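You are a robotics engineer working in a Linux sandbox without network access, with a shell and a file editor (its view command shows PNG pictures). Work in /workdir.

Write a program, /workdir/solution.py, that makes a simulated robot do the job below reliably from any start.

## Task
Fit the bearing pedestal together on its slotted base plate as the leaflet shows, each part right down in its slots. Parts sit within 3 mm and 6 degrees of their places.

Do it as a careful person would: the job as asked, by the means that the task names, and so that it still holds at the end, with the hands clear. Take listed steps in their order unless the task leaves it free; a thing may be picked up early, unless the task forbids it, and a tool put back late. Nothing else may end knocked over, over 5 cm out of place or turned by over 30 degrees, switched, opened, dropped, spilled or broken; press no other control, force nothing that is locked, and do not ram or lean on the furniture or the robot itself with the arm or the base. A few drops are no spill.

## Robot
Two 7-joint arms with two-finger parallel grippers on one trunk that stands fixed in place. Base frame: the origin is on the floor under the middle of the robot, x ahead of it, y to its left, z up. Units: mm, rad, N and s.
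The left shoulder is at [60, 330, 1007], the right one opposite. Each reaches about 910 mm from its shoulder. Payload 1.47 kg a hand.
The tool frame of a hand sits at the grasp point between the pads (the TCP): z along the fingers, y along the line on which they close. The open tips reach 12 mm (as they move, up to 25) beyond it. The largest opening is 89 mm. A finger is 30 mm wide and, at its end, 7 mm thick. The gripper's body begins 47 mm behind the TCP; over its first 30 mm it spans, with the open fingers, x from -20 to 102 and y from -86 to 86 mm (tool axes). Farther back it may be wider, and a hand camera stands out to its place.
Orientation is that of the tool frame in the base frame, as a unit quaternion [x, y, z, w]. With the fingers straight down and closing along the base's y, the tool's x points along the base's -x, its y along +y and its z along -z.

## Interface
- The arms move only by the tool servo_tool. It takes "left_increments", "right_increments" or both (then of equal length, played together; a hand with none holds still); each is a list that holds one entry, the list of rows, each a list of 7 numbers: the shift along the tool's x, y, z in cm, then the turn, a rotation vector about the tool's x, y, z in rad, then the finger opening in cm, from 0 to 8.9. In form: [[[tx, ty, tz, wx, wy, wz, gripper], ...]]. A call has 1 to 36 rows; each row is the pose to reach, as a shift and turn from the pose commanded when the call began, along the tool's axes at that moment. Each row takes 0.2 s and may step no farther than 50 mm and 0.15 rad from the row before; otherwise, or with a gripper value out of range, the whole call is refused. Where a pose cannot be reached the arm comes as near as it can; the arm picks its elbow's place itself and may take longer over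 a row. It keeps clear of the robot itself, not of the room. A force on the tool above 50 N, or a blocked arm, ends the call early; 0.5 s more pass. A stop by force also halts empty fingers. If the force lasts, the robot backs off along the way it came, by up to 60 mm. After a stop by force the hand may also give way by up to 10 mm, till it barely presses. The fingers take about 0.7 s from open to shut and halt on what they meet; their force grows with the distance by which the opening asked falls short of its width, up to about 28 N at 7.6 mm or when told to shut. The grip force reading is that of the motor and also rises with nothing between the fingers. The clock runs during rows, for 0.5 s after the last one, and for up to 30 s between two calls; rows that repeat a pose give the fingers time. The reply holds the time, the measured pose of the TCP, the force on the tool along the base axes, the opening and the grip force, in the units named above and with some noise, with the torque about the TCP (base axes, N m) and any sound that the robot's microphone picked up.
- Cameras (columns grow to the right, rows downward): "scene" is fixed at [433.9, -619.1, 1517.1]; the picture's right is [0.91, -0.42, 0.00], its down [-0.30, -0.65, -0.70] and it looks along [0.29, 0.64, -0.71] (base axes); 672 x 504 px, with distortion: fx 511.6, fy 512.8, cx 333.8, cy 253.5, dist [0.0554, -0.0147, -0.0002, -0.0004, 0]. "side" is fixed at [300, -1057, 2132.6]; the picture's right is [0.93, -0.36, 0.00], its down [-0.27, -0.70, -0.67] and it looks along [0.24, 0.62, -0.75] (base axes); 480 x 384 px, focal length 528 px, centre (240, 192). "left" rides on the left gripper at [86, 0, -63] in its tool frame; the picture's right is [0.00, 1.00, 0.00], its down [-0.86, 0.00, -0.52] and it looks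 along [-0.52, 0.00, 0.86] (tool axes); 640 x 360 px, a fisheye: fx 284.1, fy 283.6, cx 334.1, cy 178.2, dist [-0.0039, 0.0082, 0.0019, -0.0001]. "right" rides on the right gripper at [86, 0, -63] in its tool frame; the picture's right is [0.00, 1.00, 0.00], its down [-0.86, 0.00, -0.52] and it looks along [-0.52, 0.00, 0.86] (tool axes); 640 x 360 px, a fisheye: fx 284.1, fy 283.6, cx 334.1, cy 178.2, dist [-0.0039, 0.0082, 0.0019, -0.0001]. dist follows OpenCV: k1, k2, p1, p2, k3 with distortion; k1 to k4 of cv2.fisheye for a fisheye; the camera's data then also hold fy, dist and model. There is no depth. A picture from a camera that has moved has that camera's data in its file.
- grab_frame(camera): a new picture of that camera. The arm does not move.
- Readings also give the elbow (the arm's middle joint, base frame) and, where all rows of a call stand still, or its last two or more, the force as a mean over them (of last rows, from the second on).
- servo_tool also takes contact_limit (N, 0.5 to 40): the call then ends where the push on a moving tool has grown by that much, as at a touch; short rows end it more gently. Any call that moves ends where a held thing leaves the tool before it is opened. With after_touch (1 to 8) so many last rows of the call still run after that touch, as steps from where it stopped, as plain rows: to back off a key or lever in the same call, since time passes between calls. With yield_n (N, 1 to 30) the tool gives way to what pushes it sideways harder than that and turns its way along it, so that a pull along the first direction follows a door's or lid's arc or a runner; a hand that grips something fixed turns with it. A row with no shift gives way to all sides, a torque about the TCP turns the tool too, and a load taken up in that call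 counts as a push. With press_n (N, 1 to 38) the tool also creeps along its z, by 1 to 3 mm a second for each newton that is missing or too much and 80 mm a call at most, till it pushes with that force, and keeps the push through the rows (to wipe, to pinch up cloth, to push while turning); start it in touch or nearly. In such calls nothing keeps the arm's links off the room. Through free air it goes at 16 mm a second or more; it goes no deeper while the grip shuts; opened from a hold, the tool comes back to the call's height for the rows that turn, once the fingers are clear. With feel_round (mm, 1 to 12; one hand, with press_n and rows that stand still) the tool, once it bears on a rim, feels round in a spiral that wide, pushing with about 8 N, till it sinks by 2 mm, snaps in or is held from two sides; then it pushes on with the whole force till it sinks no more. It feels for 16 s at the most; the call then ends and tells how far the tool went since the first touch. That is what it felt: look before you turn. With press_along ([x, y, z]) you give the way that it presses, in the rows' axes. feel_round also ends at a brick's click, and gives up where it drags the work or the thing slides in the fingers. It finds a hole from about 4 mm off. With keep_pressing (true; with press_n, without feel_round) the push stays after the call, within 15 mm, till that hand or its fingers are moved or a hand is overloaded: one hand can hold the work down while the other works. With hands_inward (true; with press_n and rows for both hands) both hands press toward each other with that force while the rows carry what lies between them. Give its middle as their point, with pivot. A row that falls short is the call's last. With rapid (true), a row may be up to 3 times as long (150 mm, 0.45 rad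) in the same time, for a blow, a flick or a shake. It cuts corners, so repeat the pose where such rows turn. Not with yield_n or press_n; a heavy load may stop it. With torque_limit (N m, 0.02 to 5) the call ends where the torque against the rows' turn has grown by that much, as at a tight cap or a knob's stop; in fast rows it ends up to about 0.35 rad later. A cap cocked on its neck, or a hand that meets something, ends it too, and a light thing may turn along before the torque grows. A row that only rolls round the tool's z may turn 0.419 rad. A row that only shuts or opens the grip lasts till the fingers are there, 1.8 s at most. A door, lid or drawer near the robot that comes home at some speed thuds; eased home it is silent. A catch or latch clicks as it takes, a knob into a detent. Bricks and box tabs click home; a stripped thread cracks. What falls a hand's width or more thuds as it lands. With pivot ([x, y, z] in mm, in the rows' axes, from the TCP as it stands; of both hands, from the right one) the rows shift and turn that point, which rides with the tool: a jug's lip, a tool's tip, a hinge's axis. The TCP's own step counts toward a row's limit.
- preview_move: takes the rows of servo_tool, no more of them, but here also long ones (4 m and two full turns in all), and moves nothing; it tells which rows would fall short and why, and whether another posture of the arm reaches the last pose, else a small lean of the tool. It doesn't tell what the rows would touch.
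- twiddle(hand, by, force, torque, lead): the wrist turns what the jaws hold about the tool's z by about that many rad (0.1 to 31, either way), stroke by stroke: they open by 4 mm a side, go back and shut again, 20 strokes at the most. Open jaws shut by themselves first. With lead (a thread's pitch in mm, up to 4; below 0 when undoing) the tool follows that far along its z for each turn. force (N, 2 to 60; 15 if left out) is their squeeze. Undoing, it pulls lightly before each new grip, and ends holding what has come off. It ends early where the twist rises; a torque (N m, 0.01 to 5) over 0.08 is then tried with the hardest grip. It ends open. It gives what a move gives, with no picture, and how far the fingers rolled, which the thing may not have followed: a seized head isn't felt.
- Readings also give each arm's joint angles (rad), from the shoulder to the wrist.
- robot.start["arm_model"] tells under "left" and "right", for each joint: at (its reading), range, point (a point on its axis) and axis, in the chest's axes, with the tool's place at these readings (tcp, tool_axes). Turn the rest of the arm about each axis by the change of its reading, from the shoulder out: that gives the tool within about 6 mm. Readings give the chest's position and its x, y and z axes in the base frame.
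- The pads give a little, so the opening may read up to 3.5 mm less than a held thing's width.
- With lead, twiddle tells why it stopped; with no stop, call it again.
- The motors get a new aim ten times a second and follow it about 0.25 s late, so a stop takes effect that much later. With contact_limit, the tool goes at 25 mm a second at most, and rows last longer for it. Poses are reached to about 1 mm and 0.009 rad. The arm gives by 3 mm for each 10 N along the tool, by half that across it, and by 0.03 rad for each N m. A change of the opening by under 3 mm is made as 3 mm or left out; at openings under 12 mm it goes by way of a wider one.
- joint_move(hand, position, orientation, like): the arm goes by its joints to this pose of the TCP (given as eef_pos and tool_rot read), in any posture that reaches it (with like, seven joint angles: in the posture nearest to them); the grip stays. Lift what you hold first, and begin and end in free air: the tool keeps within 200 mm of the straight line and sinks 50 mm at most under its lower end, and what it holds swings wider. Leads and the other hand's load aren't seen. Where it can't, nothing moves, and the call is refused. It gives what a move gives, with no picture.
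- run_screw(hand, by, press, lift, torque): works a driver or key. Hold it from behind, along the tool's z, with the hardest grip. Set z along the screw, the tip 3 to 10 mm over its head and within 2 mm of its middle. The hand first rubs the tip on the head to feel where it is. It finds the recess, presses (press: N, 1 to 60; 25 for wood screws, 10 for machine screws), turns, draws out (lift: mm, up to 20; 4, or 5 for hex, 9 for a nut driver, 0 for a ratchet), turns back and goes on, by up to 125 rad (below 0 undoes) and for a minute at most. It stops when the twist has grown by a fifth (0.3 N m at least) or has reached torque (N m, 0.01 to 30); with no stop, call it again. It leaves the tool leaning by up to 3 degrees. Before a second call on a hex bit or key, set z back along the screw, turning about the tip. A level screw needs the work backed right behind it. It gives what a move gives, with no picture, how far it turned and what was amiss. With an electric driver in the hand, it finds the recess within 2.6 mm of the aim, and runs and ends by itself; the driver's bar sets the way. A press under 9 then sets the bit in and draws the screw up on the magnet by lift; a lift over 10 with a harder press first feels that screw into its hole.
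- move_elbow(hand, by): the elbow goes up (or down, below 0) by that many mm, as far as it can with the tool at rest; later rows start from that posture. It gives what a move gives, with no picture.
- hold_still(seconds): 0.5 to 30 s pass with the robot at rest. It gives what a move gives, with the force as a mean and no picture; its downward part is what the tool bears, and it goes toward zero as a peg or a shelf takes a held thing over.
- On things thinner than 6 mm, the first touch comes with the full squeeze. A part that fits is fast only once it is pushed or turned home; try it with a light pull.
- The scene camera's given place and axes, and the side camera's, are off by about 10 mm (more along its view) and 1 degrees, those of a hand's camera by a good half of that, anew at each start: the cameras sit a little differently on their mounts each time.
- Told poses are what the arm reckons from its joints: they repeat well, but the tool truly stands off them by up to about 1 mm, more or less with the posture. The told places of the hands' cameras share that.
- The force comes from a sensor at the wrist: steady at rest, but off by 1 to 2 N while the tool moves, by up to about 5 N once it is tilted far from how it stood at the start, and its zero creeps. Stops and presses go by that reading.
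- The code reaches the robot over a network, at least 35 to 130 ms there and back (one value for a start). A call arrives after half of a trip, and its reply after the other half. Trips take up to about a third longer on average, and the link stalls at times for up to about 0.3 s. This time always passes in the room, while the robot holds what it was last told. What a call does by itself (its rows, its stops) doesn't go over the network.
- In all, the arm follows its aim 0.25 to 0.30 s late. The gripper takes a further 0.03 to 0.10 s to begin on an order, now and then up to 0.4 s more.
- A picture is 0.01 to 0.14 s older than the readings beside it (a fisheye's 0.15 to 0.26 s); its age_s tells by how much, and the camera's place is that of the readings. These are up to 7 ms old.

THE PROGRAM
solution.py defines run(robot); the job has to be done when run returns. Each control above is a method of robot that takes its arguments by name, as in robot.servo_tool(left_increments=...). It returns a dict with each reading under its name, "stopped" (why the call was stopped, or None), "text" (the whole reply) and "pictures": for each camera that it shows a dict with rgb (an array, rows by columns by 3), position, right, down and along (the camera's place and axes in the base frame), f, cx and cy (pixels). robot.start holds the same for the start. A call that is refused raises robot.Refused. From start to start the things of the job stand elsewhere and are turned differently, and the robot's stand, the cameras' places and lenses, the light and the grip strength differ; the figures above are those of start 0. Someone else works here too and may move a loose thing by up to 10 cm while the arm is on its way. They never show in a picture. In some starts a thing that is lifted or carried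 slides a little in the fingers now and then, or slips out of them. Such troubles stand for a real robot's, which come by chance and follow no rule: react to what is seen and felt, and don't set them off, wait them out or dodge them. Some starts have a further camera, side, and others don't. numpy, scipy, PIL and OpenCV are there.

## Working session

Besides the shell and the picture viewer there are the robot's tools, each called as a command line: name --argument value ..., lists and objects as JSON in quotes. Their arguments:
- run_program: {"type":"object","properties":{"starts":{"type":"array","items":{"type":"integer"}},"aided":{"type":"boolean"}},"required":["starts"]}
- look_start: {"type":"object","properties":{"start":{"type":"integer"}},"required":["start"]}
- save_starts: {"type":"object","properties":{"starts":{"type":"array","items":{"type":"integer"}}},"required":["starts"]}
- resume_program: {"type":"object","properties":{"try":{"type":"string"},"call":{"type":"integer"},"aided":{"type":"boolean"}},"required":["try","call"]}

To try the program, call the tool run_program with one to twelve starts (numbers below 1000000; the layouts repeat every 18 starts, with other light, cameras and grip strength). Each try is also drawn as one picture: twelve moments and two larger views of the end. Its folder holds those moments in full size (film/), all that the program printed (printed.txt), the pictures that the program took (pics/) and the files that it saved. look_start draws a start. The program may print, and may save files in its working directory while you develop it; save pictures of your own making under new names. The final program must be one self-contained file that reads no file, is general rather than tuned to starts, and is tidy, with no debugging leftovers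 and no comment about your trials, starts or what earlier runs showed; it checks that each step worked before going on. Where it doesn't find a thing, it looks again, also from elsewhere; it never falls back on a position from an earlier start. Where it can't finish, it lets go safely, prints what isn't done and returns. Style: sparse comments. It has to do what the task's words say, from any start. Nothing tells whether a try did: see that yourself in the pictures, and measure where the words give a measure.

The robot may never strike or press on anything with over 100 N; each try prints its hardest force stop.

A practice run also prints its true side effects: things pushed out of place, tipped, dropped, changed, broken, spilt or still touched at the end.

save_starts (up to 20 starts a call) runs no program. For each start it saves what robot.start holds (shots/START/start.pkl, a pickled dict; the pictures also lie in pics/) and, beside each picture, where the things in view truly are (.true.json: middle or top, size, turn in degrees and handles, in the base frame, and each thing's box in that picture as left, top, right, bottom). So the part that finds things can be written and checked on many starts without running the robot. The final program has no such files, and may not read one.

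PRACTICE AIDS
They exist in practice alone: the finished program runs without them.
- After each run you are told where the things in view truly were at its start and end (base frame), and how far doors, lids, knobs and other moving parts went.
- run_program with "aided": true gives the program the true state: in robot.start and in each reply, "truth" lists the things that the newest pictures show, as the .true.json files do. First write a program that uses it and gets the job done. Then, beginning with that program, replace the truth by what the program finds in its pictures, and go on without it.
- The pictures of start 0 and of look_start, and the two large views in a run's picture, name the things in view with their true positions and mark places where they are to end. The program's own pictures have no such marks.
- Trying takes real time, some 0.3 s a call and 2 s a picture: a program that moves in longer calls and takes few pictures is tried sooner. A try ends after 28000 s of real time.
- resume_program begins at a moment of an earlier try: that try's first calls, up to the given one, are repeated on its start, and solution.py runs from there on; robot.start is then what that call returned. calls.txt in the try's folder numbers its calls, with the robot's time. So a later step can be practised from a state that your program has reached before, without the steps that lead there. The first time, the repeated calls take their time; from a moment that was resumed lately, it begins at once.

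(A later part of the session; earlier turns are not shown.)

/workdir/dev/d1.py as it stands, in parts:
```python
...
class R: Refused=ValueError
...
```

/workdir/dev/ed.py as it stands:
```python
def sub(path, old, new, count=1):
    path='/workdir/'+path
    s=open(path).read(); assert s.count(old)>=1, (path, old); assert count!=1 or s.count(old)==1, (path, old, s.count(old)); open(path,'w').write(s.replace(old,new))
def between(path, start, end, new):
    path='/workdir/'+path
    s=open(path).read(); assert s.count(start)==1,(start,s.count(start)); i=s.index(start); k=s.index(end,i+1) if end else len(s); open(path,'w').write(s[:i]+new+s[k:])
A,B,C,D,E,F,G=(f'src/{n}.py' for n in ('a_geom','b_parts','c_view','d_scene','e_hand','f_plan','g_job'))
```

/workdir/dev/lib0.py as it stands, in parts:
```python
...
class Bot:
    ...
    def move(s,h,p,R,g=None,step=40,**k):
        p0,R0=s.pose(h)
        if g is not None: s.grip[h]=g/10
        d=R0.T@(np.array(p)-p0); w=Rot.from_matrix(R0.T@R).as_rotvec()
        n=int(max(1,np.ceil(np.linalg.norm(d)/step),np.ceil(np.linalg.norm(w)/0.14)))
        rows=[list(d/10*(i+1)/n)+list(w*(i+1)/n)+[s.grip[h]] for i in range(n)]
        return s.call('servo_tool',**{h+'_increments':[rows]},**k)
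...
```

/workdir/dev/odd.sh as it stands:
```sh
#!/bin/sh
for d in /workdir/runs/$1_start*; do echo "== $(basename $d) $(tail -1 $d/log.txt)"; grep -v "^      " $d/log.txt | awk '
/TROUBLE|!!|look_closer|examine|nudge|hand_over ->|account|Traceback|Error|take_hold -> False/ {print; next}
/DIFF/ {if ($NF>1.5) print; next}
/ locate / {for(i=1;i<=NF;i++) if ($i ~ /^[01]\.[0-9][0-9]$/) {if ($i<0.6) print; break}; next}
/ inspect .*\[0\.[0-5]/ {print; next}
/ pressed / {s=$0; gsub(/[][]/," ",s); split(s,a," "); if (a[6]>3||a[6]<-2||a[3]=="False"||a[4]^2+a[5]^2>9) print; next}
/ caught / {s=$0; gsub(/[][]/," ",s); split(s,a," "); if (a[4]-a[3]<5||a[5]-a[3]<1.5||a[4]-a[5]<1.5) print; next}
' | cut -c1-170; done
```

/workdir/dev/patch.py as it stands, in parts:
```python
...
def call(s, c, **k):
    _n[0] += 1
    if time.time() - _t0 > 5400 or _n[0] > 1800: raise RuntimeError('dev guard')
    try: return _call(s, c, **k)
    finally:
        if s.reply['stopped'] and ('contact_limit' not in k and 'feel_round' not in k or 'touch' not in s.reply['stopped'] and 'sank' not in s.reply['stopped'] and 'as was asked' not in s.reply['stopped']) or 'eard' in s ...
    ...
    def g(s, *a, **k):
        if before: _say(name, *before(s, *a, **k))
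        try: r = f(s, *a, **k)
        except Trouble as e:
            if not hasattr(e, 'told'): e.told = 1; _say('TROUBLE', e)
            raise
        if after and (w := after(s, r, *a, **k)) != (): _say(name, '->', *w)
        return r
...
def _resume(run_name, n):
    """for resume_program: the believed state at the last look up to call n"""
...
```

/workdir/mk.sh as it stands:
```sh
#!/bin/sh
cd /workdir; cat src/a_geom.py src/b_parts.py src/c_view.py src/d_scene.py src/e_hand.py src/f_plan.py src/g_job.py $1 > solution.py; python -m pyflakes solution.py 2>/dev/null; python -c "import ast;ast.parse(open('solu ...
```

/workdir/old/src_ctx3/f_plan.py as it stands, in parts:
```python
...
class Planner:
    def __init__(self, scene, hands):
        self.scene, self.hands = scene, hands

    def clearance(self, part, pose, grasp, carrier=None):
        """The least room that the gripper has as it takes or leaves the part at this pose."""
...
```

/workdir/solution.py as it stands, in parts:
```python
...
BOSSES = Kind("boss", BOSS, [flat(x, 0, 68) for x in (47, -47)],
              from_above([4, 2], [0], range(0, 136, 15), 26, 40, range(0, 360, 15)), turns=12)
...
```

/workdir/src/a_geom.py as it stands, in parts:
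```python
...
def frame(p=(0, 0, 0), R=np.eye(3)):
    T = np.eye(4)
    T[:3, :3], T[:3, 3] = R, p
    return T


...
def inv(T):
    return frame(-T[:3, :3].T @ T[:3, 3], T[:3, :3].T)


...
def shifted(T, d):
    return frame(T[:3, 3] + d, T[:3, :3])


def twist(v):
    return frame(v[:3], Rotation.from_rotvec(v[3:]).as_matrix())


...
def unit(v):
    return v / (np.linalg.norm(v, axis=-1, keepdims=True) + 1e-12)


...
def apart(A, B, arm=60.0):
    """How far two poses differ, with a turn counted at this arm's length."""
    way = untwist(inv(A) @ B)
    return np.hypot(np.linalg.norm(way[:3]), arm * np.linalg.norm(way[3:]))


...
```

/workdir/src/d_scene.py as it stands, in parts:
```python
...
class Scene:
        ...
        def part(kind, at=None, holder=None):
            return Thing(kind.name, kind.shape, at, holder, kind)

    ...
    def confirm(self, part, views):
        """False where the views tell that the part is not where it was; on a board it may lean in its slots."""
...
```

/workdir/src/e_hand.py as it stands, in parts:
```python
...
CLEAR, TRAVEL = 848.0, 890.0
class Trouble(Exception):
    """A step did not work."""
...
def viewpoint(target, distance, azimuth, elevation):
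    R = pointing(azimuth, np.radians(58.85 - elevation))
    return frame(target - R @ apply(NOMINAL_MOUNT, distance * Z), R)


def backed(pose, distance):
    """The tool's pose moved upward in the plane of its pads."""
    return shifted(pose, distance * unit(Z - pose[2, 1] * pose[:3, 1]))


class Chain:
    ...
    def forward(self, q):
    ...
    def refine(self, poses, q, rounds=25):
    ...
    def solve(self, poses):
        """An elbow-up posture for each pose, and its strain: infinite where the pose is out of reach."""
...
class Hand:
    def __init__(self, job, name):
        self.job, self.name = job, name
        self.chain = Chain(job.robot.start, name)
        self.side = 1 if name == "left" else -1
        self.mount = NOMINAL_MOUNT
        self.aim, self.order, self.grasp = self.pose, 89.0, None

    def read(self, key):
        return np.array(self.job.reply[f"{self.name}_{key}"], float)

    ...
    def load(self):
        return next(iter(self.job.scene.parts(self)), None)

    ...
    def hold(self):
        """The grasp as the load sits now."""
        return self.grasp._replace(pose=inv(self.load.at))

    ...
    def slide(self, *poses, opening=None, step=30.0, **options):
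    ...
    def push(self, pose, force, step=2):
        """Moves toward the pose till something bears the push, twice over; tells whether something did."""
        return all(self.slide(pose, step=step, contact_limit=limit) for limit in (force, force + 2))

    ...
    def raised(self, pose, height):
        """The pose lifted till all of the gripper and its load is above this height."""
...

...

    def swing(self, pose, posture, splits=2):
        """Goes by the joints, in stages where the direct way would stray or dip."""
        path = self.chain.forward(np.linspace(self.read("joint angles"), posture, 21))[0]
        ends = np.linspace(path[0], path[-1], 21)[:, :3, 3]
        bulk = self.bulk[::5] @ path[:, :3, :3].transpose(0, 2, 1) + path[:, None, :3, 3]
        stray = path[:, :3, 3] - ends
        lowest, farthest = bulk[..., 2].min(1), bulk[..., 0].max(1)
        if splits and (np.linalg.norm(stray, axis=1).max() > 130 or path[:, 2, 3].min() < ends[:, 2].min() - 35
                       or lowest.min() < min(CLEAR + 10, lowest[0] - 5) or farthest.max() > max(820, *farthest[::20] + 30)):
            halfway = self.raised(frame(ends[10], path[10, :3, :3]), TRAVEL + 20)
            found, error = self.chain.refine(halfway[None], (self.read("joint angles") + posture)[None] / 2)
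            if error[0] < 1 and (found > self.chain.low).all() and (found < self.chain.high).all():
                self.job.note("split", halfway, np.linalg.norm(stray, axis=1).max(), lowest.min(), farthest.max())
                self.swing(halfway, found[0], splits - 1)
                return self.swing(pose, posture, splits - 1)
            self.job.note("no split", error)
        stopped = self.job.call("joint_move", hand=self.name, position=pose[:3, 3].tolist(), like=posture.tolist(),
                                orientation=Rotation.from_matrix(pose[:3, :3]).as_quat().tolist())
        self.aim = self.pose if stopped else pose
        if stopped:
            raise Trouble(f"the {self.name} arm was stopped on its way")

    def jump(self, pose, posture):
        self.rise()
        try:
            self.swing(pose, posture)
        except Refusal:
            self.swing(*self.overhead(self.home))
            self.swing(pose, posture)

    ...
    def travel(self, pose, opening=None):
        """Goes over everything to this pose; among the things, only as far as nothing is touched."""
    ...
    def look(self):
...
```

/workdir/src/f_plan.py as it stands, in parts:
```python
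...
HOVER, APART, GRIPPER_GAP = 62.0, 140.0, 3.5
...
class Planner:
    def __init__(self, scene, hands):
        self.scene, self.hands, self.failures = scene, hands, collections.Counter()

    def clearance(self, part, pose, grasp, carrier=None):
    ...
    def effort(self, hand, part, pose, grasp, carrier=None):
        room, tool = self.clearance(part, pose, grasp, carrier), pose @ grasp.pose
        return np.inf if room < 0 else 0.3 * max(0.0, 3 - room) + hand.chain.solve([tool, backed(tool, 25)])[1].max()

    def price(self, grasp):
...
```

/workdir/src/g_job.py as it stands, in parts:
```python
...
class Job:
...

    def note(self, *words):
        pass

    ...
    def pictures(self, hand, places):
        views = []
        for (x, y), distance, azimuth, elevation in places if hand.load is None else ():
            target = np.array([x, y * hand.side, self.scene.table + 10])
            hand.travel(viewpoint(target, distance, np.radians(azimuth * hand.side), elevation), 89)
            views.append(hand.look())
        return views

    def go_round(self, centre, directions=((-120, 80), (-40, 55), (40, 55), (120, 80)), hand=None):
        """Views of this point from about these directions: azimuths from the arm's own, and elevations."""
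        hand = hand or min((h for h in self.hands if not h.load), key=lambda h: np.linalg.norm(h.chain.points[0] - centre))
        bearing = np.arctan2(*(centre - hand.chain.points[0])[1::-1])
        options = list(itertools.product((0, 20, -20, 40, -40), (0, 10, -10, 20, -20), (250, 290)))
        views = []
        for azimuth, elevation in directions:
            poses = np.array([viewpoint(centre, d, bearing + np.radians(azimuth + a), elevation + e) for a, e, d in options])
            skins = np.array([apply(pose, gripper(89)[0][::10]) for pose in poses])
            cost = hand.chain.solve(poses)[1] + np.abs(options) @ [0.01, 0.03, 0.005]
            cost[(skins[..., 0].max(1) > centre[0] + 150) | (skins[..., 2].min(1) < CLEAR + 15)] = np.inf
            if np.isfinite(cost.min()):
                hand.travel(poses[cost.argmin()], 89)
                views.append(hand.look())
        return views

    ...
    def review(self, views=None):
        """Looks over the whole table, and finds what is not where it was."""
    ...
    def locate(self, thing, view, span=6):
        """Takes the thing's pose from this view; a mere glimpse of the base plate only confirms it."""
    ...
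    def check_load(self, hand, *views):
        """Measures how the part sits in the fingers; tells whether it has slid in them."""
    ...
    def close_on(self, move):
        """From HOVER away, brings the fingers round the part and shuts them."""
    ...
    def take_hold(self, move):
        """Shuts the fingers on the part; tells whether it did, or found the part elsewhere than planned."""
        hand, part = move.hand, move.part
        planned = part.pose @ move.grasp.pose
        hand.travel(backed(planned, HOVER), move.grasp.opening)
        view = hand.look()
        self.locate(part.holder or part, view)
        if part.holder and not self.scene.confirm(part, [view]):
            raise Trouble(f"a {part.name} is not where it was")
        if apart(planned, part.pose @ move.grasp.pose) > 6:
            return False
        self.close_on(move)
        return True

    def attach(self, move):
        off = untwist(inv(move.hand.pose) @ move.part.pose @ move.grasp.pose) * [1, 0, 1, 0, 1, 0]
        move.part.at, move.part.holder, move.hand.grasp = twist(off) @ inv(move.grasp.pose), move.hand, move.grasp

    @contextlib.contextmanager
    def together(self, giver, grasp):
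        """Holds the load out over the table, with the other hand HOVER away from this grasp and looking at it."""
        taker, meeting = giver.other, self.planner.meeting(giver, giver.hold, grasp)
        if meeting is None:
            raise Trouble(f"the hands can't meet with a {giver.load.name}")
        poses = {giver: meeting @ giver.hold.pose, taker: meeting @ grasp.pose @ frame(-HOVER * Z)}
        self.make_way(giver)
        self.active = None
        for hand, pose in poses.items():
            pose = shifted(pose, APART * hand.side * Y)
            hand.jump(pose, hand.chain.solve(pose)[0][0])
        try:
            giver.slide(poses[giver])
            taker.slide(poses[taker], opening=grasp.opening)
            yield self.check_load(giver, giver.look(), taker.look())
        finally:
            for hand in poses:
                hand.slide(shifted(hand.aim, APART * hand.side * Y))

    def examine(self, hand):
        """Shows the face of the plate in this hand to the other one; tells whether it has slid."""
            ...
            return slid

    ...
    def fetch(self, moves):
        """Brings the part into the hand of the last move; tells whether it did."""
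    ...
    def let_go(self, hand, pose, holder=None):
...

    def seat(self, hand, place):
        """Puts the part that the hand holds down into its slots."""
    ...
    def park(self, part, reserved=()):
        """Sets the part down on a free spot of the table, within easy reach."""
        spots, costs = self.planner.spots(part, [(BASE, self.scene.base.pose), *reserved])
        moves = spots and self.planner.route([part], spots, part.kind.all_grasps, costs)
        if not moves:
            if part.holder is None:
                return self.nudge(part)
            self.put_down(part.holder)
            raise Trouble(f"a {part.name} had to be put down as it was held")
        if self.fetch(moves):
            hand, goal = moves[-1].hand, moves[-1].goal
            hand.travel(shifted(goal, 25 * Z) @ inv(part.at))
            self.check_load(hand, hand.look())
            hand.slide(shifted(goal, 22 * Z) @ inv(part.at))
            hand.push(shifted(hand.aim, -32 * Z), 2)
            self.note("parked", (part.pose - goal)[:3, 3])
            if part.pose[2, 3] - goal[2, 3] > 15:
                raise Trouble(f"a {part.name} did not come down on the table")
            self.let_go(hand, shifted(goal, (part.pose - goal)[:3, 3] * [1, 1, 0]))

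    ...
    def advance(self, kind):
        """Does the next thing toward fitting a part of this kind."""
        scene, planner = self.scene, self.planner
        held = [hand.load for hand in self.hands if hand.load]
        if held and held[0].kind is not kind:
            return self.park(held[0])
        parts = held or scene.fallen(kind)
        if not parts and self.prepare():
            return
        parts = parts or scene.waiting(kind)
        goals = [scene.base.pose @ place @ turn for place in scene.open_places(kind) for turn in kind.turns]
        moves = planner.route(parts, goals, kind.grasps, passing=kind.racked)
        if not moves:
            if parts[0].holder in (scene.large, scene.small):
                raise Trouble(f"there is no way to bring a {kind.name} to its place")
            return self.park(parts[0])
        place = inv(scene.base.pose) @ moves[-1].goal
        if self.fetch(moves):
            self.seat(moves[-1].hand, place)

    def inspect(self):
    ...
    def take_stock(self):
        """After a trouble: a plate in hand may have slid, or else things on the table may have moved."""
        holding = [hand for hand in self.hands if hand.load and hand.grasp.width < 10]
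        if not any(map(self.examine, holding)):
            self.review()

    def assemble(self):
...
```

```bash
cd /workdir; cat > /tmp/a.py <<'EOF'
exec(open('/workdir/dev/d1.py').read())
np.set_printoptions(suppress=True, linewidth=200, precision=2)
r=R(); r.start=pickle.load(open('/workdir/shots/3/start.pkl','rb')); j=Job(r); ch=j.hands[1].chain
D=pickle.load(open('/workdir/runs/031_start57/body.pkl','rb'))
def stats(a,b):
    path,pts,_=ch.forward(np.linspace(a,b,41)); ends=np.linspace(path[0],path[-1],41)[:,:3,3]; P=path[:,:3,3]
    d=unit(ends[-1]-ends[0]); s=np.clip((P-ends[0])@d,0,np.linalg.norm(ends[-1]-ends[0]))
    return np.linalg.norm(P-ends,axis=1).max(), np.linalg.norm(P-ends[0]-s[:,None]*d,axis=1).max(), ends[:,2].min()-P[:,2].min(), np.abs(a-b).max()
prev=np.array([0.67,0.49,-0.1,1.5,-0.15,1.33,2.34]); rows=[]
for pose,q,pts,ok,qq,el,text in D:
    rows.append((ok,ok and np.abs(qq-q).max()<0.35,*stats(prev,qq if ok else q),prev,q)); prev=qq
for x in rows:
    if not x[1] or x[3]>170 or x[4]>45 : print(x[0],x[1],np.array(x[2:6]),x[6],x[7])
tgt=np.array([1.0,0.25,0.04,2.09,-1.67,1.11,-0.83])
print(stats(np.array([0.67,0.49,-0.1,1.5,-0.15,1.33,2.34]),tgt), stats(np.array([-0.28,0.24,0,1.76,0,1.14,2.56]),tgt))
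print(stats(np.array([0.67,0.49,-0.1,1.5,-0.15,1.33,2.34]),np.array([0.4,0.33,-0.01,2.15,1.82,1.06,-2.47])))
print('big turns ok', sorted(round(x[5],2) for x in rows if x[1])[-10:])
EOF
python /tmp/a.py | cut -c1-200 | head -60
```

```text
False False [14.99  5.86  0.    4.25] [ 0.79 -0.17 -0.13  2.42 -0.98  0.5  -1.71] [-0.13 -0.51  0.44  2.5   0.6   0.59  2.53]
False False [74.69 46.36  2.11  3.73] [ 1.31  0.52 -0.05  1.57 -1.3   1.36 -1.09] [ 0.   -0.92  0.36  2.67  0.52  0.93  2.64]
False False [60.69 60.44 15.55  3.47] [ 0.31 -0.37  0.04  2.74  0.59  0.26  2.36] [ 1.31  0.7  -0.32  1.29 -0.82  1.61 -1.11]
False False [15.   10.76  0.    3.2 ] [ 0.31 -0.37  0.04  2.74  0.59  0.26  2.36] [ 0.93 -0.2  -0.42  2.57 -2.61  0.25 -0.53]
False False [88.37 84.25  4.95  4.33] [ 1.19  0.16 -0.22  1.9  -0.73  1.03 -1.46] [ 0.85  0.12 -0.11  2.44  0.4  -0.24  2.87]
True False [12.5  12.32  0.    0.61] [ 1.46  0.17 -0.35  2.18 -0.96  1.28 -0.83] [ 1.23 -0.24 -0.16  2.66 -2.03  0.82 -0.7 ]
True True [181.69 181.6   38.47   3.35] [ 1.09 -0.25 -0.17  2.34 -1.14  1.25 -1.15] [ 0.03 -0.95  0.61  2.95  2.2   0.26  1.37]
True True [147.68 147.67  49.05   3.86] [ 0.05 -0.94  0.6   2.95  2.21  0.24  1.35] [ 0.94  0.29  0.03  2.09 -1.64  1.11 -0.81]
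True True [270.51 245.27   0.     2.02] [ 0.37 -0.66  0.02  2.75 -2.08  0.18 -0.96] [ 1.57  0.95 -0.61  0.73 -0.44  1.94 -1.29]
True True [271.15 222.01   0.     2.  ] [ 1.55  0.94 -0.56  0.73 -0.48  1.95 -1.28] [ 0.68 -0.64 -0.57  2.74 -1.58  0.1  -1.89]
True True [258.8  257.78   0.     2.04] [ 0.95 -0.37 -0.38  2.75 -2.02  0.29 -1.05] [ 1.56  1.11 -0.71  0.7  -0.64  1.93 -1.36]
True True [137.52 128.67  62.88   3.98] [ 0.95 -0.74 -0.07  2.79 -1.49  0.92 -1.25] [ 0.04 -0.69  0.34  2.81  2.47  0.39  0.79]
True True [145.12 144.68  78.53   4.47] [ 0.05 -0.69  0.34  2.81  2.48  0.39  0.77] [ 1.14  0.14  0.16  2.35 -1.99  1.03 -0.62]
False False [71.19 68.33  0.    1.65] [ 1.36  0.12 -0.14  2.19 -1.06  1.79 -0.73] [ 0.46 -0.63  0.12  2.92 -1.66  0.15 -1.27]
True True [70.62 70.12 59.04  3.6 ] [ 1.4   0.67 -0.09  1.42 -1.28  1.45 -1.07] [ 0.46 -0.41 -0.01  2.58  0.5   0.24  2.53]
True True [102.8   78.23  50.75   3.83] [ 0.45 -0.41 -0.01  2.58  0.5   0.24  2.53] [ 1.19 -0.64 -0.11  2.62 -0.99  1.25 -1.31]
False False [146.09 142.24   0.     1.33] [ 0.79 -0.4  -0.41  2.52 -2.58  0.37 -0.63] [ 1.51  0.73 -0.11  1.56 -1.26  1.42 -0.87]
(np.float64(62.08199065206704), np.float64(23.423811381653547), np.float64(0.9684987846563899), np.float64(3.17)) (np.float64(86.15863352674204), np.float64(56.81385949177959), np.float64(21.094206881
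(np.float64(94.63406178978508), np.float64(67.01534682427942), np.float64(32.8762601574191), np.float64(4.8100000000000005))
big turns ok [np.float64(3.6), np.float64(3.74), np.float64(3.82), np.float64(3.83), np.float64(3.86), np.float64(3.98), np.float64(4.47), np.float64(4.53), np.float64(4.6), np.float64(5.15)]
```

```bash
cd /workdir; ./mk.sh dev/patch.py; cat >> solution.py <<'EOF'

def run(robot):
    job = Job(robot); hand = job.hands[1]
    def jm(q):
        pose = hand.chain.forward(q[None])[0][0]
        try:
            job.call("joint_move", hand=hand.name, position=pose[:3, 3].tolist(), orientation=Rotation.from_matrix(pose[:3, :3]).as_quat().tolist(), like=q.tolist())
            hand.aim = pose
            return 'ok ' + str(hand.read('joint angles')) + str(pose[:3, 3])
        except Trouble as e: return 'REFUSED ' + str(q)
    q0, q1 = hand.read('joint angles'), np.array([1.0, 0.25, 0.04, 2.09, -1.67, 1.11, -0.83])
    print('direct', jm(q1))
    print('half', jm((q0 + q1) / 2), jm(q1))
    print('back', jm(q0))
    for s in np.linspace(0, 1, 9): print(s, jm(q0 + s * (q1 - q0)))
    print('back', jm(q0), jm((q0 + q1) / 2), jm(q0))
    q2 = q0.copy(); q2[6] = q1[6]
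    print('roll first', jm(q2), jm(q1))
EOF
```

```text
2097 solution.py
```

resume_program --try "027_start57" --call 669 --aided true

```text
start 57: the program ran to its end; ended at 1271 s after 18 calls; force stops 0; side effects: bp boss1 is still touched; picture: runs/033_start57/film.png
truly, at the start (base frame, mm): slotted base plate middle [564.0, 142.0, 744.0], turned -98.0 degrees; long web plate middle [770.0, 449.0, 788.0], turned -80.0 degrees; cross rib middle [666.0, -95.0, 784.0], turned -1.0 degrees; lifting lug middle [649.0, 509.0, 780.0], turned 10.0 degrees; round boss middle [745.0, 102.0, 752.0], turned 23.0 degrees; long web plate middle [721.0, 440.0, 788.0], turned -80.0 degrees; cross rib middle [665.0, -147.0, 784.0], turned -1.0 degrees; lifting lug middle [657.0, 460.0, 780.0], turned 10.0 degrees; round boss middle [540.0, 205.0, 760.0], turned -36.0 degrees; gusset middle [708.0, -207.0, 779.0], turned -1.0 degrees; gusset middle [707.0, -267.0, 779.0], turned -1.0 degrees; gusset middle [621.0, -206.0, 779.0], turned 179.0 degrees; gusset middle [620.0, -266.0, 779.0], turned 179.0 degrees; top plate middle [463.0, 354.0, 755.0], turned 124.0 degrees; plate rest middle [510.0, 442.0, 748.0], turned -100.0 degrees; small parts board middle [665.0, -187.0, 749.0], turned -91.0 degrees
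truly, at the end (base frame, mm): slotted base plate middle [528.0, 108.0, 744.0], turned -97.0 degrees; long web plate middle [509.0, 110.0, 778.0], turned 83.0 degrees; cross rib middle [537.0, 177.0, 774.0], turned 173.0 degrees; lifting lug middle [542.0, 223.0, 770.0], turned -7.0 degrees; round boss middle [534.0, 154.0, 821.0], turned 16.0 degrees; long web plate middle [547.0, 105.0, 778.0], turned -97.0 degrees; cross rib middle [520.0, 38.0, 774.0], turned 173.0 degrees; lifting lug middle [514.0, -8.0, 770.0], turned -7.0 degrees; round boss middle [524.0, 59.0, 964.0], turned -165.0 degrees; gusset middle [488.0, 137.0, 769.0], turned 173.0 degrees; gusset middle [574.0, 126.0, 769.0], turned -7.0 degrees; gusset middle [482.0, 89.0, 769.0], turned 173.0 degrees; gusset middle [569.0, 79.0, 769.0], turned -7.0 degrees; top plate middle [528.0, 108.0, 812.0], turned -97.0 degrees; plate rest middle [510.0, 442.0, 748.0], turned -100.0 degrees; small parts board middle [664.0, -187.0, 749.0], turned -91.0 degrees
direct REFUSED [ 1.    0.25  0.04  2.09 -1.67  1.11 -0.83]
half ok [ 0.81  0.37 -0.    1.79 -0.92  1.23  0.75][552.03 -51.67 943.46] ok [ 0.95  0.25  0.09  2.09 -1.68  1.12 -0.83][506.4   61.6  983.31]
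back REFUSED [ 0.67  0.49 -0.1   1.5  -0.15  1.33  2.34]
0.0 REFUSED [ 0.67  0.49 -0.1   1.5  -0.15  1.33  2.34]
0.125 ok [ 0.73  0.46 -0.11  1.57 -0.33  1.29  1.93][548.33 -62.96 920.18]
0.25 ok [ 0.76  0.43 -0.07  1.65 -0.53  1.27  1.54][549.34 -66.84 924.69]
0.375 ok [ 0.78  0.4  -0.03  1.72 -0.73  1.25  1.15][551.2  -63.25 932.89]
0.5 ok [ 0.8   0.37  0.01  1.79 -0.92  1.23  0.76][552.03 -51.67 943.46]
0.625 ok [ 0.83  0.35  0.04  1.86 -1.11  1.21  0.36][549.82 -32.22 955.07]
0.75 ok [ 0.86  0.31  0.07  1.94 -1.31  1.18 -0.03][542.59  -5.75 966.37]
0.875 ok [ 0.89  0.28  0.1   2.02 -1.49  1.15 -0.43][528.56  26.22 976.14]
1.0 ok [ 0.93  0.25  0.12  2.09 -1.68  1.12 -0.83][506.4   61.6  983.31]
back REFUSED [ 0.67  0.49 -0.1   1.5  -0.15  1.33  2.34] ok [ 0.87  0.37 -0.07  1.8  -0.9   1.21  0.75][552.03 -51.67 943.46] ok [ 0.69  0.49 -0.12  1.5  -0.14  1.33  2.33][549.67 -52.75 920.52]
roll first ok [ 0.62  0.49 -0.04  1.49 -0.18  1.34 -0.81][549.67 -52.77 920.52] ok [ 0.99  0.25  0.05  2.09 -1.67  1.11 -0.83][506.4   61.6  983.31]
```

```bash
cd /workdir; cat runs/033_start57/printed.txt | cut -c1-400
```

```text
direct REFUSED [ 1.    0.25  0.04  2.09 -1.67  1.11 -0.83]
half ok [ 0.81  0.37 -0.    1.79 -0.92  1.23  0.75][552.03 -51.67 943.46] ok [ 0.95  0.25  0.09  2.09 -1.68  1.12 -0.83][506.4   61.6  983.31]
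back REFUSED [ 0.67  0.49 -0.1   1.5  -0.15  1.33  2.34]
0.0 REFUSED [ 0.67  0.49 -0.1   1.5  -0.15  1.33  2.34]
0.125 ok [ 0.73  0.46 -0.11  1.57 -0.33  1.29  1.93][548.33 -62.96 920.18]
0.25 ok [ 0.76  0.43 -0.07  1.65 -0.53  1.27  1.54][549.34 -66.84 924.69]
0.375 ok [ 0.78  0.4  -0.03  1.72 -0.73  1.25  1.15][551.2  -63.25 932.89]
0.5 ok [ 0.8   0.37  0.01  1.79 -0.92  1.23  0.76][552.03 -51.67 943.46]
0.625 ok [ 0.83  0.35  0.04  1.86 -1.11  1.21  0.36][549.82 -32.22 955.07]
0.75 ok [ 0.86  0.31  0.07  1.94 -1.31  1.18 -0.03][542.59  -5.75 966.37]
0.875 ok [ 0.89  0.28  0.1   2.02 -1.49  1.15 -0.43][528.56  26.22 976.14]
1.0 ok [ 0.93  0.25  0.12  2.09 -1.68  1.12 -0.83][506.4   61.6  983.31]
back REFUSED [ 0.67  0.49 -0.1   1.5  -0.15  1.33  2.34] ok [ 0.87  0.37 -0.07  1.8  -0.9   1.21  0.75][552.03 -51.67 943.46] ok [ 0.69  0.49 -0.12  1.5  -0.14  1.33  2.33][549.67 -52.75 920.52]
roll first ok [ 0.62  0.49 -0.04  1.49 -0.18  1.34 -0.81][549.67 -52.77 920.52] ok [ 0.99  0.25  0.05  2.09 -1.67  1.11 -0.83][506.4   61.6  983.31]
```

```bash
cd /workdir; cat > /tmp/e.py <<'EOF'
exec(open('/workdir/dev/ed.py').read())
between(E, "    def swing(self, pose, posture, splits=2):", "    def jump(self, pose, posture):", '''    def leap(self, pose, posture):
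        stopped = self.job.call("joint_move", hand=self.name, position=pose[:3, 3].tolist(), like=posture.tolist(),
                                orientation=Rotation.from_matrix(pose[:3, :3]).as_quat().tolist())
        self.aim = self.pose if stopped else pose
        if stopped:
            raise Trouble(f"the {self.name} arm was stopped on its way")

    def swing(self, pose, posture, splits=2):
        """Goes by the joints, in stages where the direct way would stray or dip, or is refused."""
        path = self.chain.forward(np.linspace(self.read("joint angles"), posture, 21))[0]
        ends = np.linspace(path[0], path[-1], 21)[:, :3, 3]
        bulk = self.bulk[::5] @ path[:, :3, :3].transpose(0, 2, 1) + path[:, None, :3, 3]
        lowest, farthest = bulk[..., 2].min(1), bulk[..., 0].max(1)
        wide = (np.linalg.norm(path[:, :3, 3] - ends, axis=1).max() > 130 or path[:, 2, 3].min() < ends[:, 2].min() - 35
                or lowest.min() < min(CLEAR + 10, lowest[0] - 5) or farthest.max() > max(820, *farthest[::20] + 30))
        halfway = self.raised(frame(ends[10], path[10, :3, :3]), TRAVEL + 20)
        found, error = self.chain.refine(halfway[None], (self.read("joint angles") + posture)[None] / 2)
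        if not splits or error[0] > 1 or (found < self.chain.low).any() or (found > self.chain.high).any():
            return self.leap(pose, posture)
        if not wide:
            with contextlib.suppress(Refusal):
                return self.leap(pose, posture)
        self.job.note("split", wide, halfway)
        self.swing(halfway, found[0], splits - 1)
        self.swing(pose, posture, splits - 1)

''')
sub(E, "self.aim, self.order, self.grasp = self.pose, 89.0, None", "self.aim, self.order, self.grasp, self.balks = self.pose, 89.0, None, 0")
sub(F, "        self.scene, self.hands, self.failures = scene, hands, collections.Counter()\n", "        self.scene, self.hands = scene, hands\n        self.failures, self.setbacks = collections.Counter(), []\n")
sub(F, '''        return np.inf if room < 0 else 0.3 * max(0.0, 3 - room) + hand.chain.solve([tool, backed(tool, 25)])[1].max()
''', '''        if room < 0:
            return np.inf
        setbacks = sum(other is hand and apart(tool, at, 100) < 40 for other, at in self.setbacks)
        return 0.3 * max(0.0, 3 - room) + hand.chain.solve([tool, backed(tool, 25)])[1].max() + 0.5 * setbacks ** 2
''')
sub(G, '''    def note(self, *words):''', '''    @contextlib.contextmanager
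    def attempt(self, hand, tool):
        """Where a step at this pose of the tool fails, but for a slip, later plans shun the pose."""
        load = hand.load
        try:
            yield
        except Trouble:
            if hand.load is load:
                self.planner.setbacks.append((hand, tool))
                hand.balks += 1
            raise

    def note(self, *words):''')
sub(G, '''        views = []
        for (x, y), distance, azimuth, elevation in places if hand.load is None else ():
            target = np.array([x, y * hand.side, self.scene.table + 10])
            hand.travel(viewpoint(target, distance, np.radians(azimuth * hand.side), elevation), 89)
            views.append(hand.look())
        return views
''', '''        views = []
        for (x, y), distance, azimuth, elevation in places if hand.load is None else ():
            target = np.array([x, y * hand.side, self.scene.table + 10])
            with contextlib.suppress(Refusal):
                views.append(hand.look_from(viewpoint(target, distance, np.radians(azimuth * hand.side), elevation)))
        return views
''')
sub(G, '''            if np.isfinite(cost.min()):
                hand.travel(poses[cost.argmin()], 89)
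                views.append(hand.look())
''', '''            if np.isfinite(cost.min()):
                with contextlib.suppress(Refusal):
                    views.append(hand.look_from(poses[cost.argmin()]))
''')
open(E,'a').write('''
    def look_from(self, pose):
        self.travel(pose, 89)
        return self.look()
''')
between(G, "        planned = part.pose @ move.grasp.pose\n", "    def attach(self, move):", '''        planned = part.pose @ move.grasp.pose
        with self.attempt(hand, planned):
            hand.travel(backed(planned, HOVER), move.grasp.opening)
            view = hand.look()
            self.locate(part.holder or part, view)
        if part.holder and not self.scene.confirm(part, [view]):
            raise Trouble(f"a {part.name} is not where it was")
        if apart(planned, part.pose @ move.grasp.pose) > 6:
            return False
        self.close_on(move)
        return True

''')
sub(G, '''        move.part.at, move.part.holder, move.hand.grasp = twist(off) @ inv(move.grasp.pose), move.hand, move.grasp
''', '''        move.part.at, move.part.holder = twist(off) @ inv(move.grasp.pose), move.hand
        move.hand.grasp, move.hand.balks = move.grasp, 0
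''')
between(G, "            hand.travel(shifted(goal, 25 * Z) @ inv(part.at))\n", "            self.let_go(hand, shifted(goal, (part.pose", '''            with self.attempt(hand, goal @ inv(part.at)):
                hand.travel(shifted(goal, 25 * Z) @ inv(part.at))
                self.check_load(hand, hand.look())
                hand.slide(shifted(goal, 22 * Z) @ inv(part.at))
                hand.push(shifted(hand.aim, -32 * Z), 2)
                self.note("parked", (part.pose - goal)[:3, 3])
                if part.pose[2, 3] - goal[2, 3] > 15:
                    raise Trouble(f"a {part.name} did not come down on the table")
''')
sub(G, '''        if held and held[0].kind is not kind:
''', '''        if held and (held[0].kind is not kind or held[0].holder.balks > 3):
''')
sub(G, '''        place = inv(scene.base.pose) @ moves[-1].goal
        if self.fetch(moves):
            self.seat(moves[-1].hand, place)
''', '''        hand, goal = moves[-1].hand, moves[-1].goal
        place = inv(scene.base.pose) @ goal
        if self.fetch(moves):
            with self.attempt(hand, goal @ hand.hold.pose):
                self.seat(hand, place)
''')
sub(G, '''        holding = [hand for hand in self.hands if hand.load and hand.grasp.width < 10]
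        if not any(map(self.examine, holding)):
            self.review()
''', '''        with contextlib.suppress(Trouble):
            if any(self.examine(hand) for hand in self.hands if hand.load and hand.grasp.width < 10):
                return
        self.review()
''')
EOF
python /tmp/e.py; ./mk.sh dev/patch.py; grep -n "def swing" -B9 -A32 src/e_hand.py | head -70; tail -12 src/e_hand.py
```

```text
2127 solution.py
196-        return poses[best], postures[best]
197-
198-    def leap(self, pose, posture):
199-        stopped = self.job.call("joint_move", hand=self.name, position=pose[:3, 3].tolist(), like=posture.tolist(),
200-                                orientation=Rotation.from_matrix(pose[:3, :3]).as_quat().tolist())
201-        self.aim = self.pose if stopped else pose
202-        if stopped:
203-            raise Trouble(f"the {self.name} arm was stopped on its way")
204-
205:    def swing(self, pose, posture, splits=2):
206-        """Goes by the joints, in stages where the direct way would stray or dip, or is refused."""
207-        path = self.chain.forward(np.linspace(self.read("joint angles"), posture, 21))[0]
208-        ends = np.linspace(path[0], path[-1], 21)[:, :3, 3]
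209-        bulk = self.bulk[::5] @ path[:, :3, :3].transpose(0, 2, 1) + path[:, None, :3, 3]
210-        lowest, farthest = bulk[..., 2].min(1), bulk[..., 0].max(1)
211-        wide = (np.linalg.norm(path[:, :3, 3] - ends, axis=1).max() > 130 or path[:, 2, 3].min() < ends[:, 2].min() - 35
212-                or lowest.min() < min(CLEAR + 10, lowest[0] - 5) or farthest.max() > max(820, *farthest[::20] + 30))
213-        halfway = self.raised(frame(ends[10], path[10, :3, :3]), TRAVEL + 20)
214-        found, error = self.chain.refine(halfway[None], (self.read("joint angles") + posture)[None] / 2)
215-        if not splits or error[0] > 1 or (found < self.chain.low).any() or (found > self.chain.high).any():
216-            return self.leap(pose, posture)
217-        if not wide:
218-            with contextlib.suppress(Refusal):
219-                return self.leap(pose, posture)
220-        self.job.note("split", wide, halfway)
221-        self.swing(halfway, found[0], splits - 1)
222-        self.swing(pose, posture, splits - 1)
223-
224-    def jump(self, pose, posture):
225-        self.rise()
226-        try:
227-            self.swing(pose, posture)
228-        except Refusal:
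229-            self.swing(*self.overhead(self.home))
230-            self.swing(pose, posture)
231-
232-    def rise(self):
233-        if self.raised(self.aim, TRAVEL)[2, 3] > self.aim[2, 3] + 3:
234-            self.slide(self.raised(self.aim, CLEAR), self.overhead(self.aim)[0])
235-
236-    def travel(self, pose, opening=None):
237-        """Goes over everything to this pose; among the things, only as far as nothing is touched."""
        self.travel(self.home)

    def look(self):
        self.job.call("hold_still", seconds=0.5)
        if apart(self.aim, self.pose) > 2:
            self.aim = self.pose
        picture = self.job.robot.grab_frame(camera=self.name)["pictures"][self.name]
        return View(picture, self.read("eef_pos"), self.opening, self)

    def look_from(self, pose):
        self.travel(pose, 89)
        return self.look()
```

```bash
cd /workdir; ./mk.sh dev/patch.py; cat >> solution.py <<'EOF'

_resume('027_start57', 669)
def _hook(job):
    f = open('/workdir/runs/027_start57/views.pkl', 'rb')
    while (r := pickle.load(f))[0] < 674: pass
    hand = job.hands[1]
    for t, (at, holder) in zip(job.scene.things, r[6]):
        if holder == 'right': t.at, t.holder, hand.grasp, hand.order = at, hand, min(BOSSES.grasps, key=lambda g: apart(g.pose, inv(at))), 0.0
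    job.active = hand
EOF
```

```text
2127 solution.py
```

resume_program --try "027_start57" --call 669 --aided true

```text
start 57: the program ran to its end; ended at 1317 s after 39 calls; force stops 0; side effects: none; picture: runs/034_start57/film.png
truly, at the start (base frame, mm): slotted base plate middle [564.0, 142.0, 744.0], turned -98.0 degrees; long web plate middle [770.0, 449.0, 788.0], turned -80.0 degrees; cross rib middle [666.0, -95.0, 784.0], turned -1.0 degrees; lifting lug middle [649.0, 509.0, 780.0], turned 10.0 degrees; round boss middle [745.0, 102.0, 752.0], turned 23.0 degrees; long web plate middle [721.0, 440.0, 788.0], turned -80.0 degrees; cross rib middle [665.0, -147.0, 784.0], turned -1.0 degrees; lifting lug middle [657.0, 460.0, 780.0], turned 10.0 degrees; round boss middle [540.0, 205.0, 760.0], turned -36.0 degrees; gusset middle [708.0, -207.0, 779.0], turned -1.0 degrees; gusset middle [707.0, -267.0, 779.0], turned -1.0 degrees; gusset middle [621.0, -206.0, 779.0], turned 179.0 degrees; gusset middle [620.0, -266.0, 779.0], turned 179.0 degrees; top plate middle [463.0, 354.0, 755.0], turned 124.0 degrees; plate rest middle [510.0, 442.0, 748.0], turned -100.0 degrees; small parts board middle [665.0, -187.0, 749.0], turned -91.0 degrees
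truly, at the end (base frame, mm): slotted base plate middle [528.0, 108.0, 744.0], turned -97.0 degrees; long web plate middle [509.0, 110.0, 778.0], turned 83.0 degrees; cross rib middle [536.0, 177.0, 774.0], turned 173.0 degrees; lifting lug middle [542.0, 223.0, 770.0], turned -7.0 degrees; round boss middle [534.0, 154.0, 821.0], turned 16.0 degrees; long web plate middle [547.0, 105.0, 778.0], turned -97.0 degrees; cross rib middle [520.0, 38.0, 774.0], turned 173.0 degrees; lifting lug middle [514.0, -8.0, 770.0], turned -7.0 degrees; round boss middle [522.0, 60.0, 821.0], turned -163.0 degrees; gusset middle [488.0, 137.0, 769.0], turned 173.0 degrees; gusset middle [574.0, 126.0, 769.0], turned -7.0 degrees; gusset middle [482.0, 89.0, 769.0], turned 173.0 degrees; gusset middle [569.0, 79.0, 769.0], turned -7.0 degrees; top plate middle [528.0, 107.0, 812.0], turned -97.0 degrees; plate rest middle [510.0, 442.0, 748.0], turned -100.0 degrees; large parts board middle [692.0, 430.0, 749.0], turned -81.0 degrees
```

```bash
cd /workdir; grep -v "^      " runs/034_start57/log.txt | cut -c1-200
```

```text
[669] seat right boss [-47.  -0.  68.] yaw -90.0 up [0. 0.]
[670]     split False [527.1   5.  950.5] yaw 33.5 up [11.  41.6]
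[675]     held 0.66 62 [ 0.19  0.26 -0.12 -0.13  0.27  0.02] 0.66 62 [-0.12  0.23  0.26 -0.12  0.39  0.02]
[675]     locate base plate 0.85 68 [ 0.48  1.65  0.58  0.01  0.01 -1.99] 0.90 68 DIFF 2.0
[679]     held 0.66 62 [ 0.02  0.03 -0.09 -0.01  0.11 -0.  ] 0.68 62 [-0.23  0.03  0.19 -0.02  0.23 -0.  ]
[679]     locate base plate 0.82 439 [ 0.78  0.11  0.17  0.   -0.14  0.01] 0.82 439 
[681]     touch [-0.24 -0.02  5.07] [-2.3  1.1  0.6]
[682]     felt [-0.47 -0.88  0.04] None
[684]     pressed True [-0.24 -0.56 -0.01] [-2.6  1.5  1.8]
[688]     locate base plate 0.85 347 [-0.51 -0.05  0.18  0.02  0.03  0.1 ] 0.85 347 
[689]     split True [ 442.  -239.6 1006.2] yaw -0.3 up [12.8 38.4]
[707]     inspect top plate [0.61 0.3  0.3 ]
[707]     inspect boss [0.81 0.31 0.22]
[707]     inspect boss [0.86 0.3  0.16]
[707]     inspect web [0.77 0.53 0.44]
[707]     inspect web [0.63 0.54 0.37]
[707]     inspect lug [0.74 0.47 0.31]
[707]     inspect lug [0.76 0.62 0.51]
[707]     inspect rib [0.82 0.46 0.41]
[707]     inspect rib [0.83 0.67 0.48]
[707]     inspect gusset [0.87 0.42 0.3 ]
[707]     inspect gusset [0.77 0.41 0.26]
[707]     inspect gusset [0.78 0.65 0.35]
[707]     inspect gusset [0.78 0.65 0.21]
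```

```bash
cd /workdir; dev/odd.sh 027 | grep -v "refused" | head -70; ./mk.sh dev/patch.py
```

```text
== 027_start50 [585] real 1503.47 cpu 92.02 MB 527
[127]   !! servo_tool stopped in row 8 (left hand): the held thing left the tool; the commanded pose is now the measured one []
[127] TROUBLE a web slipped out of the fingers
[169] look_closer -> web [  0. -19.   0.] yaw 0.0 up [0. 0.]
[305]     pressed True [ 0.26 -1.76  7.14] [0.2 0.7 0.2]
== 027_start51 [519] real 1215.28 cpu 71.00 MB 396
[444] TROUBLE the fingers did not get a boss
== 027_start52 [524] real 1312.74 cpu 74.40 MB 367
[449] TROUBLE the fingers did not get a boss
== 027_start53 [460] real 1148.27 cpu 63.66 MB 392
== 027_start54 [592] real 1389.92 cpu 69.63 MB 379
== 027_start55 [523] real 1289.27 cpu 67.33 MB 365
== 027_start56 [565] real 1482.13 cpu 77.81 MB 368
[487] TROUBLE the fingers did not get a boss
[564]     inspect web [0.58 0.42 0.37]
== 027_start57 [920] real 2432.33 cpu 161.17 MB 589
[82]   !! servo_tool stopped in row 3 (left hand): the held thing left the tool; the commanded pose is now the measured one ['heard: thud']
[82] TROUBLE a boss slipped out of the fingers
[130] look_closer -> boss [498.1 -55.5 751.3] yaw -0.6 up [ 23.8 -52.1]
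[239]     pressed True [ 0.64  0.38 15.62] [ 0.2 -0.3 -1.8]
[289]     pressed True [-0.15  0.34  3.38] [-0.1 -0.2  0.6]
[370]     pressed True [-0.31 -0.01  3.14] [-0.7 -0.2  0.7]
[600] nudge -> left False [467.1 -37.6 765.4] yaw -111.9 up [0. 0.] 3.00 [ 35.26 -14.16   0.  ]
[606]     nudged False [ 32.48 -13.04   0.  ] [ 35.66 -14.24   0.2 ] [0.  0.4 0.5]
[628] look_closer -> boss [523.1 -65.6 751.2] yaw -21.5 up [ 47.8 -31.7]
[628] nudge -> left False [497.6 -38.3 765.4] yaw -142.1 up [0. 0.] 3.00 [ 23.37 -29.97   0.  ]
[635]     nudged False [ 21.52 -27.6    0.  ] [ 23.77 -29.84   0.4 ] [0.  0.3 0.2]
[658] look_closer -> boss [545.7 -77.6 752.3] yaw -93.8 up [-57.3  -0. ]
== 027_start58 [542] real 1389.43 cpu 68.63 MB 386
2127 solution.py
```

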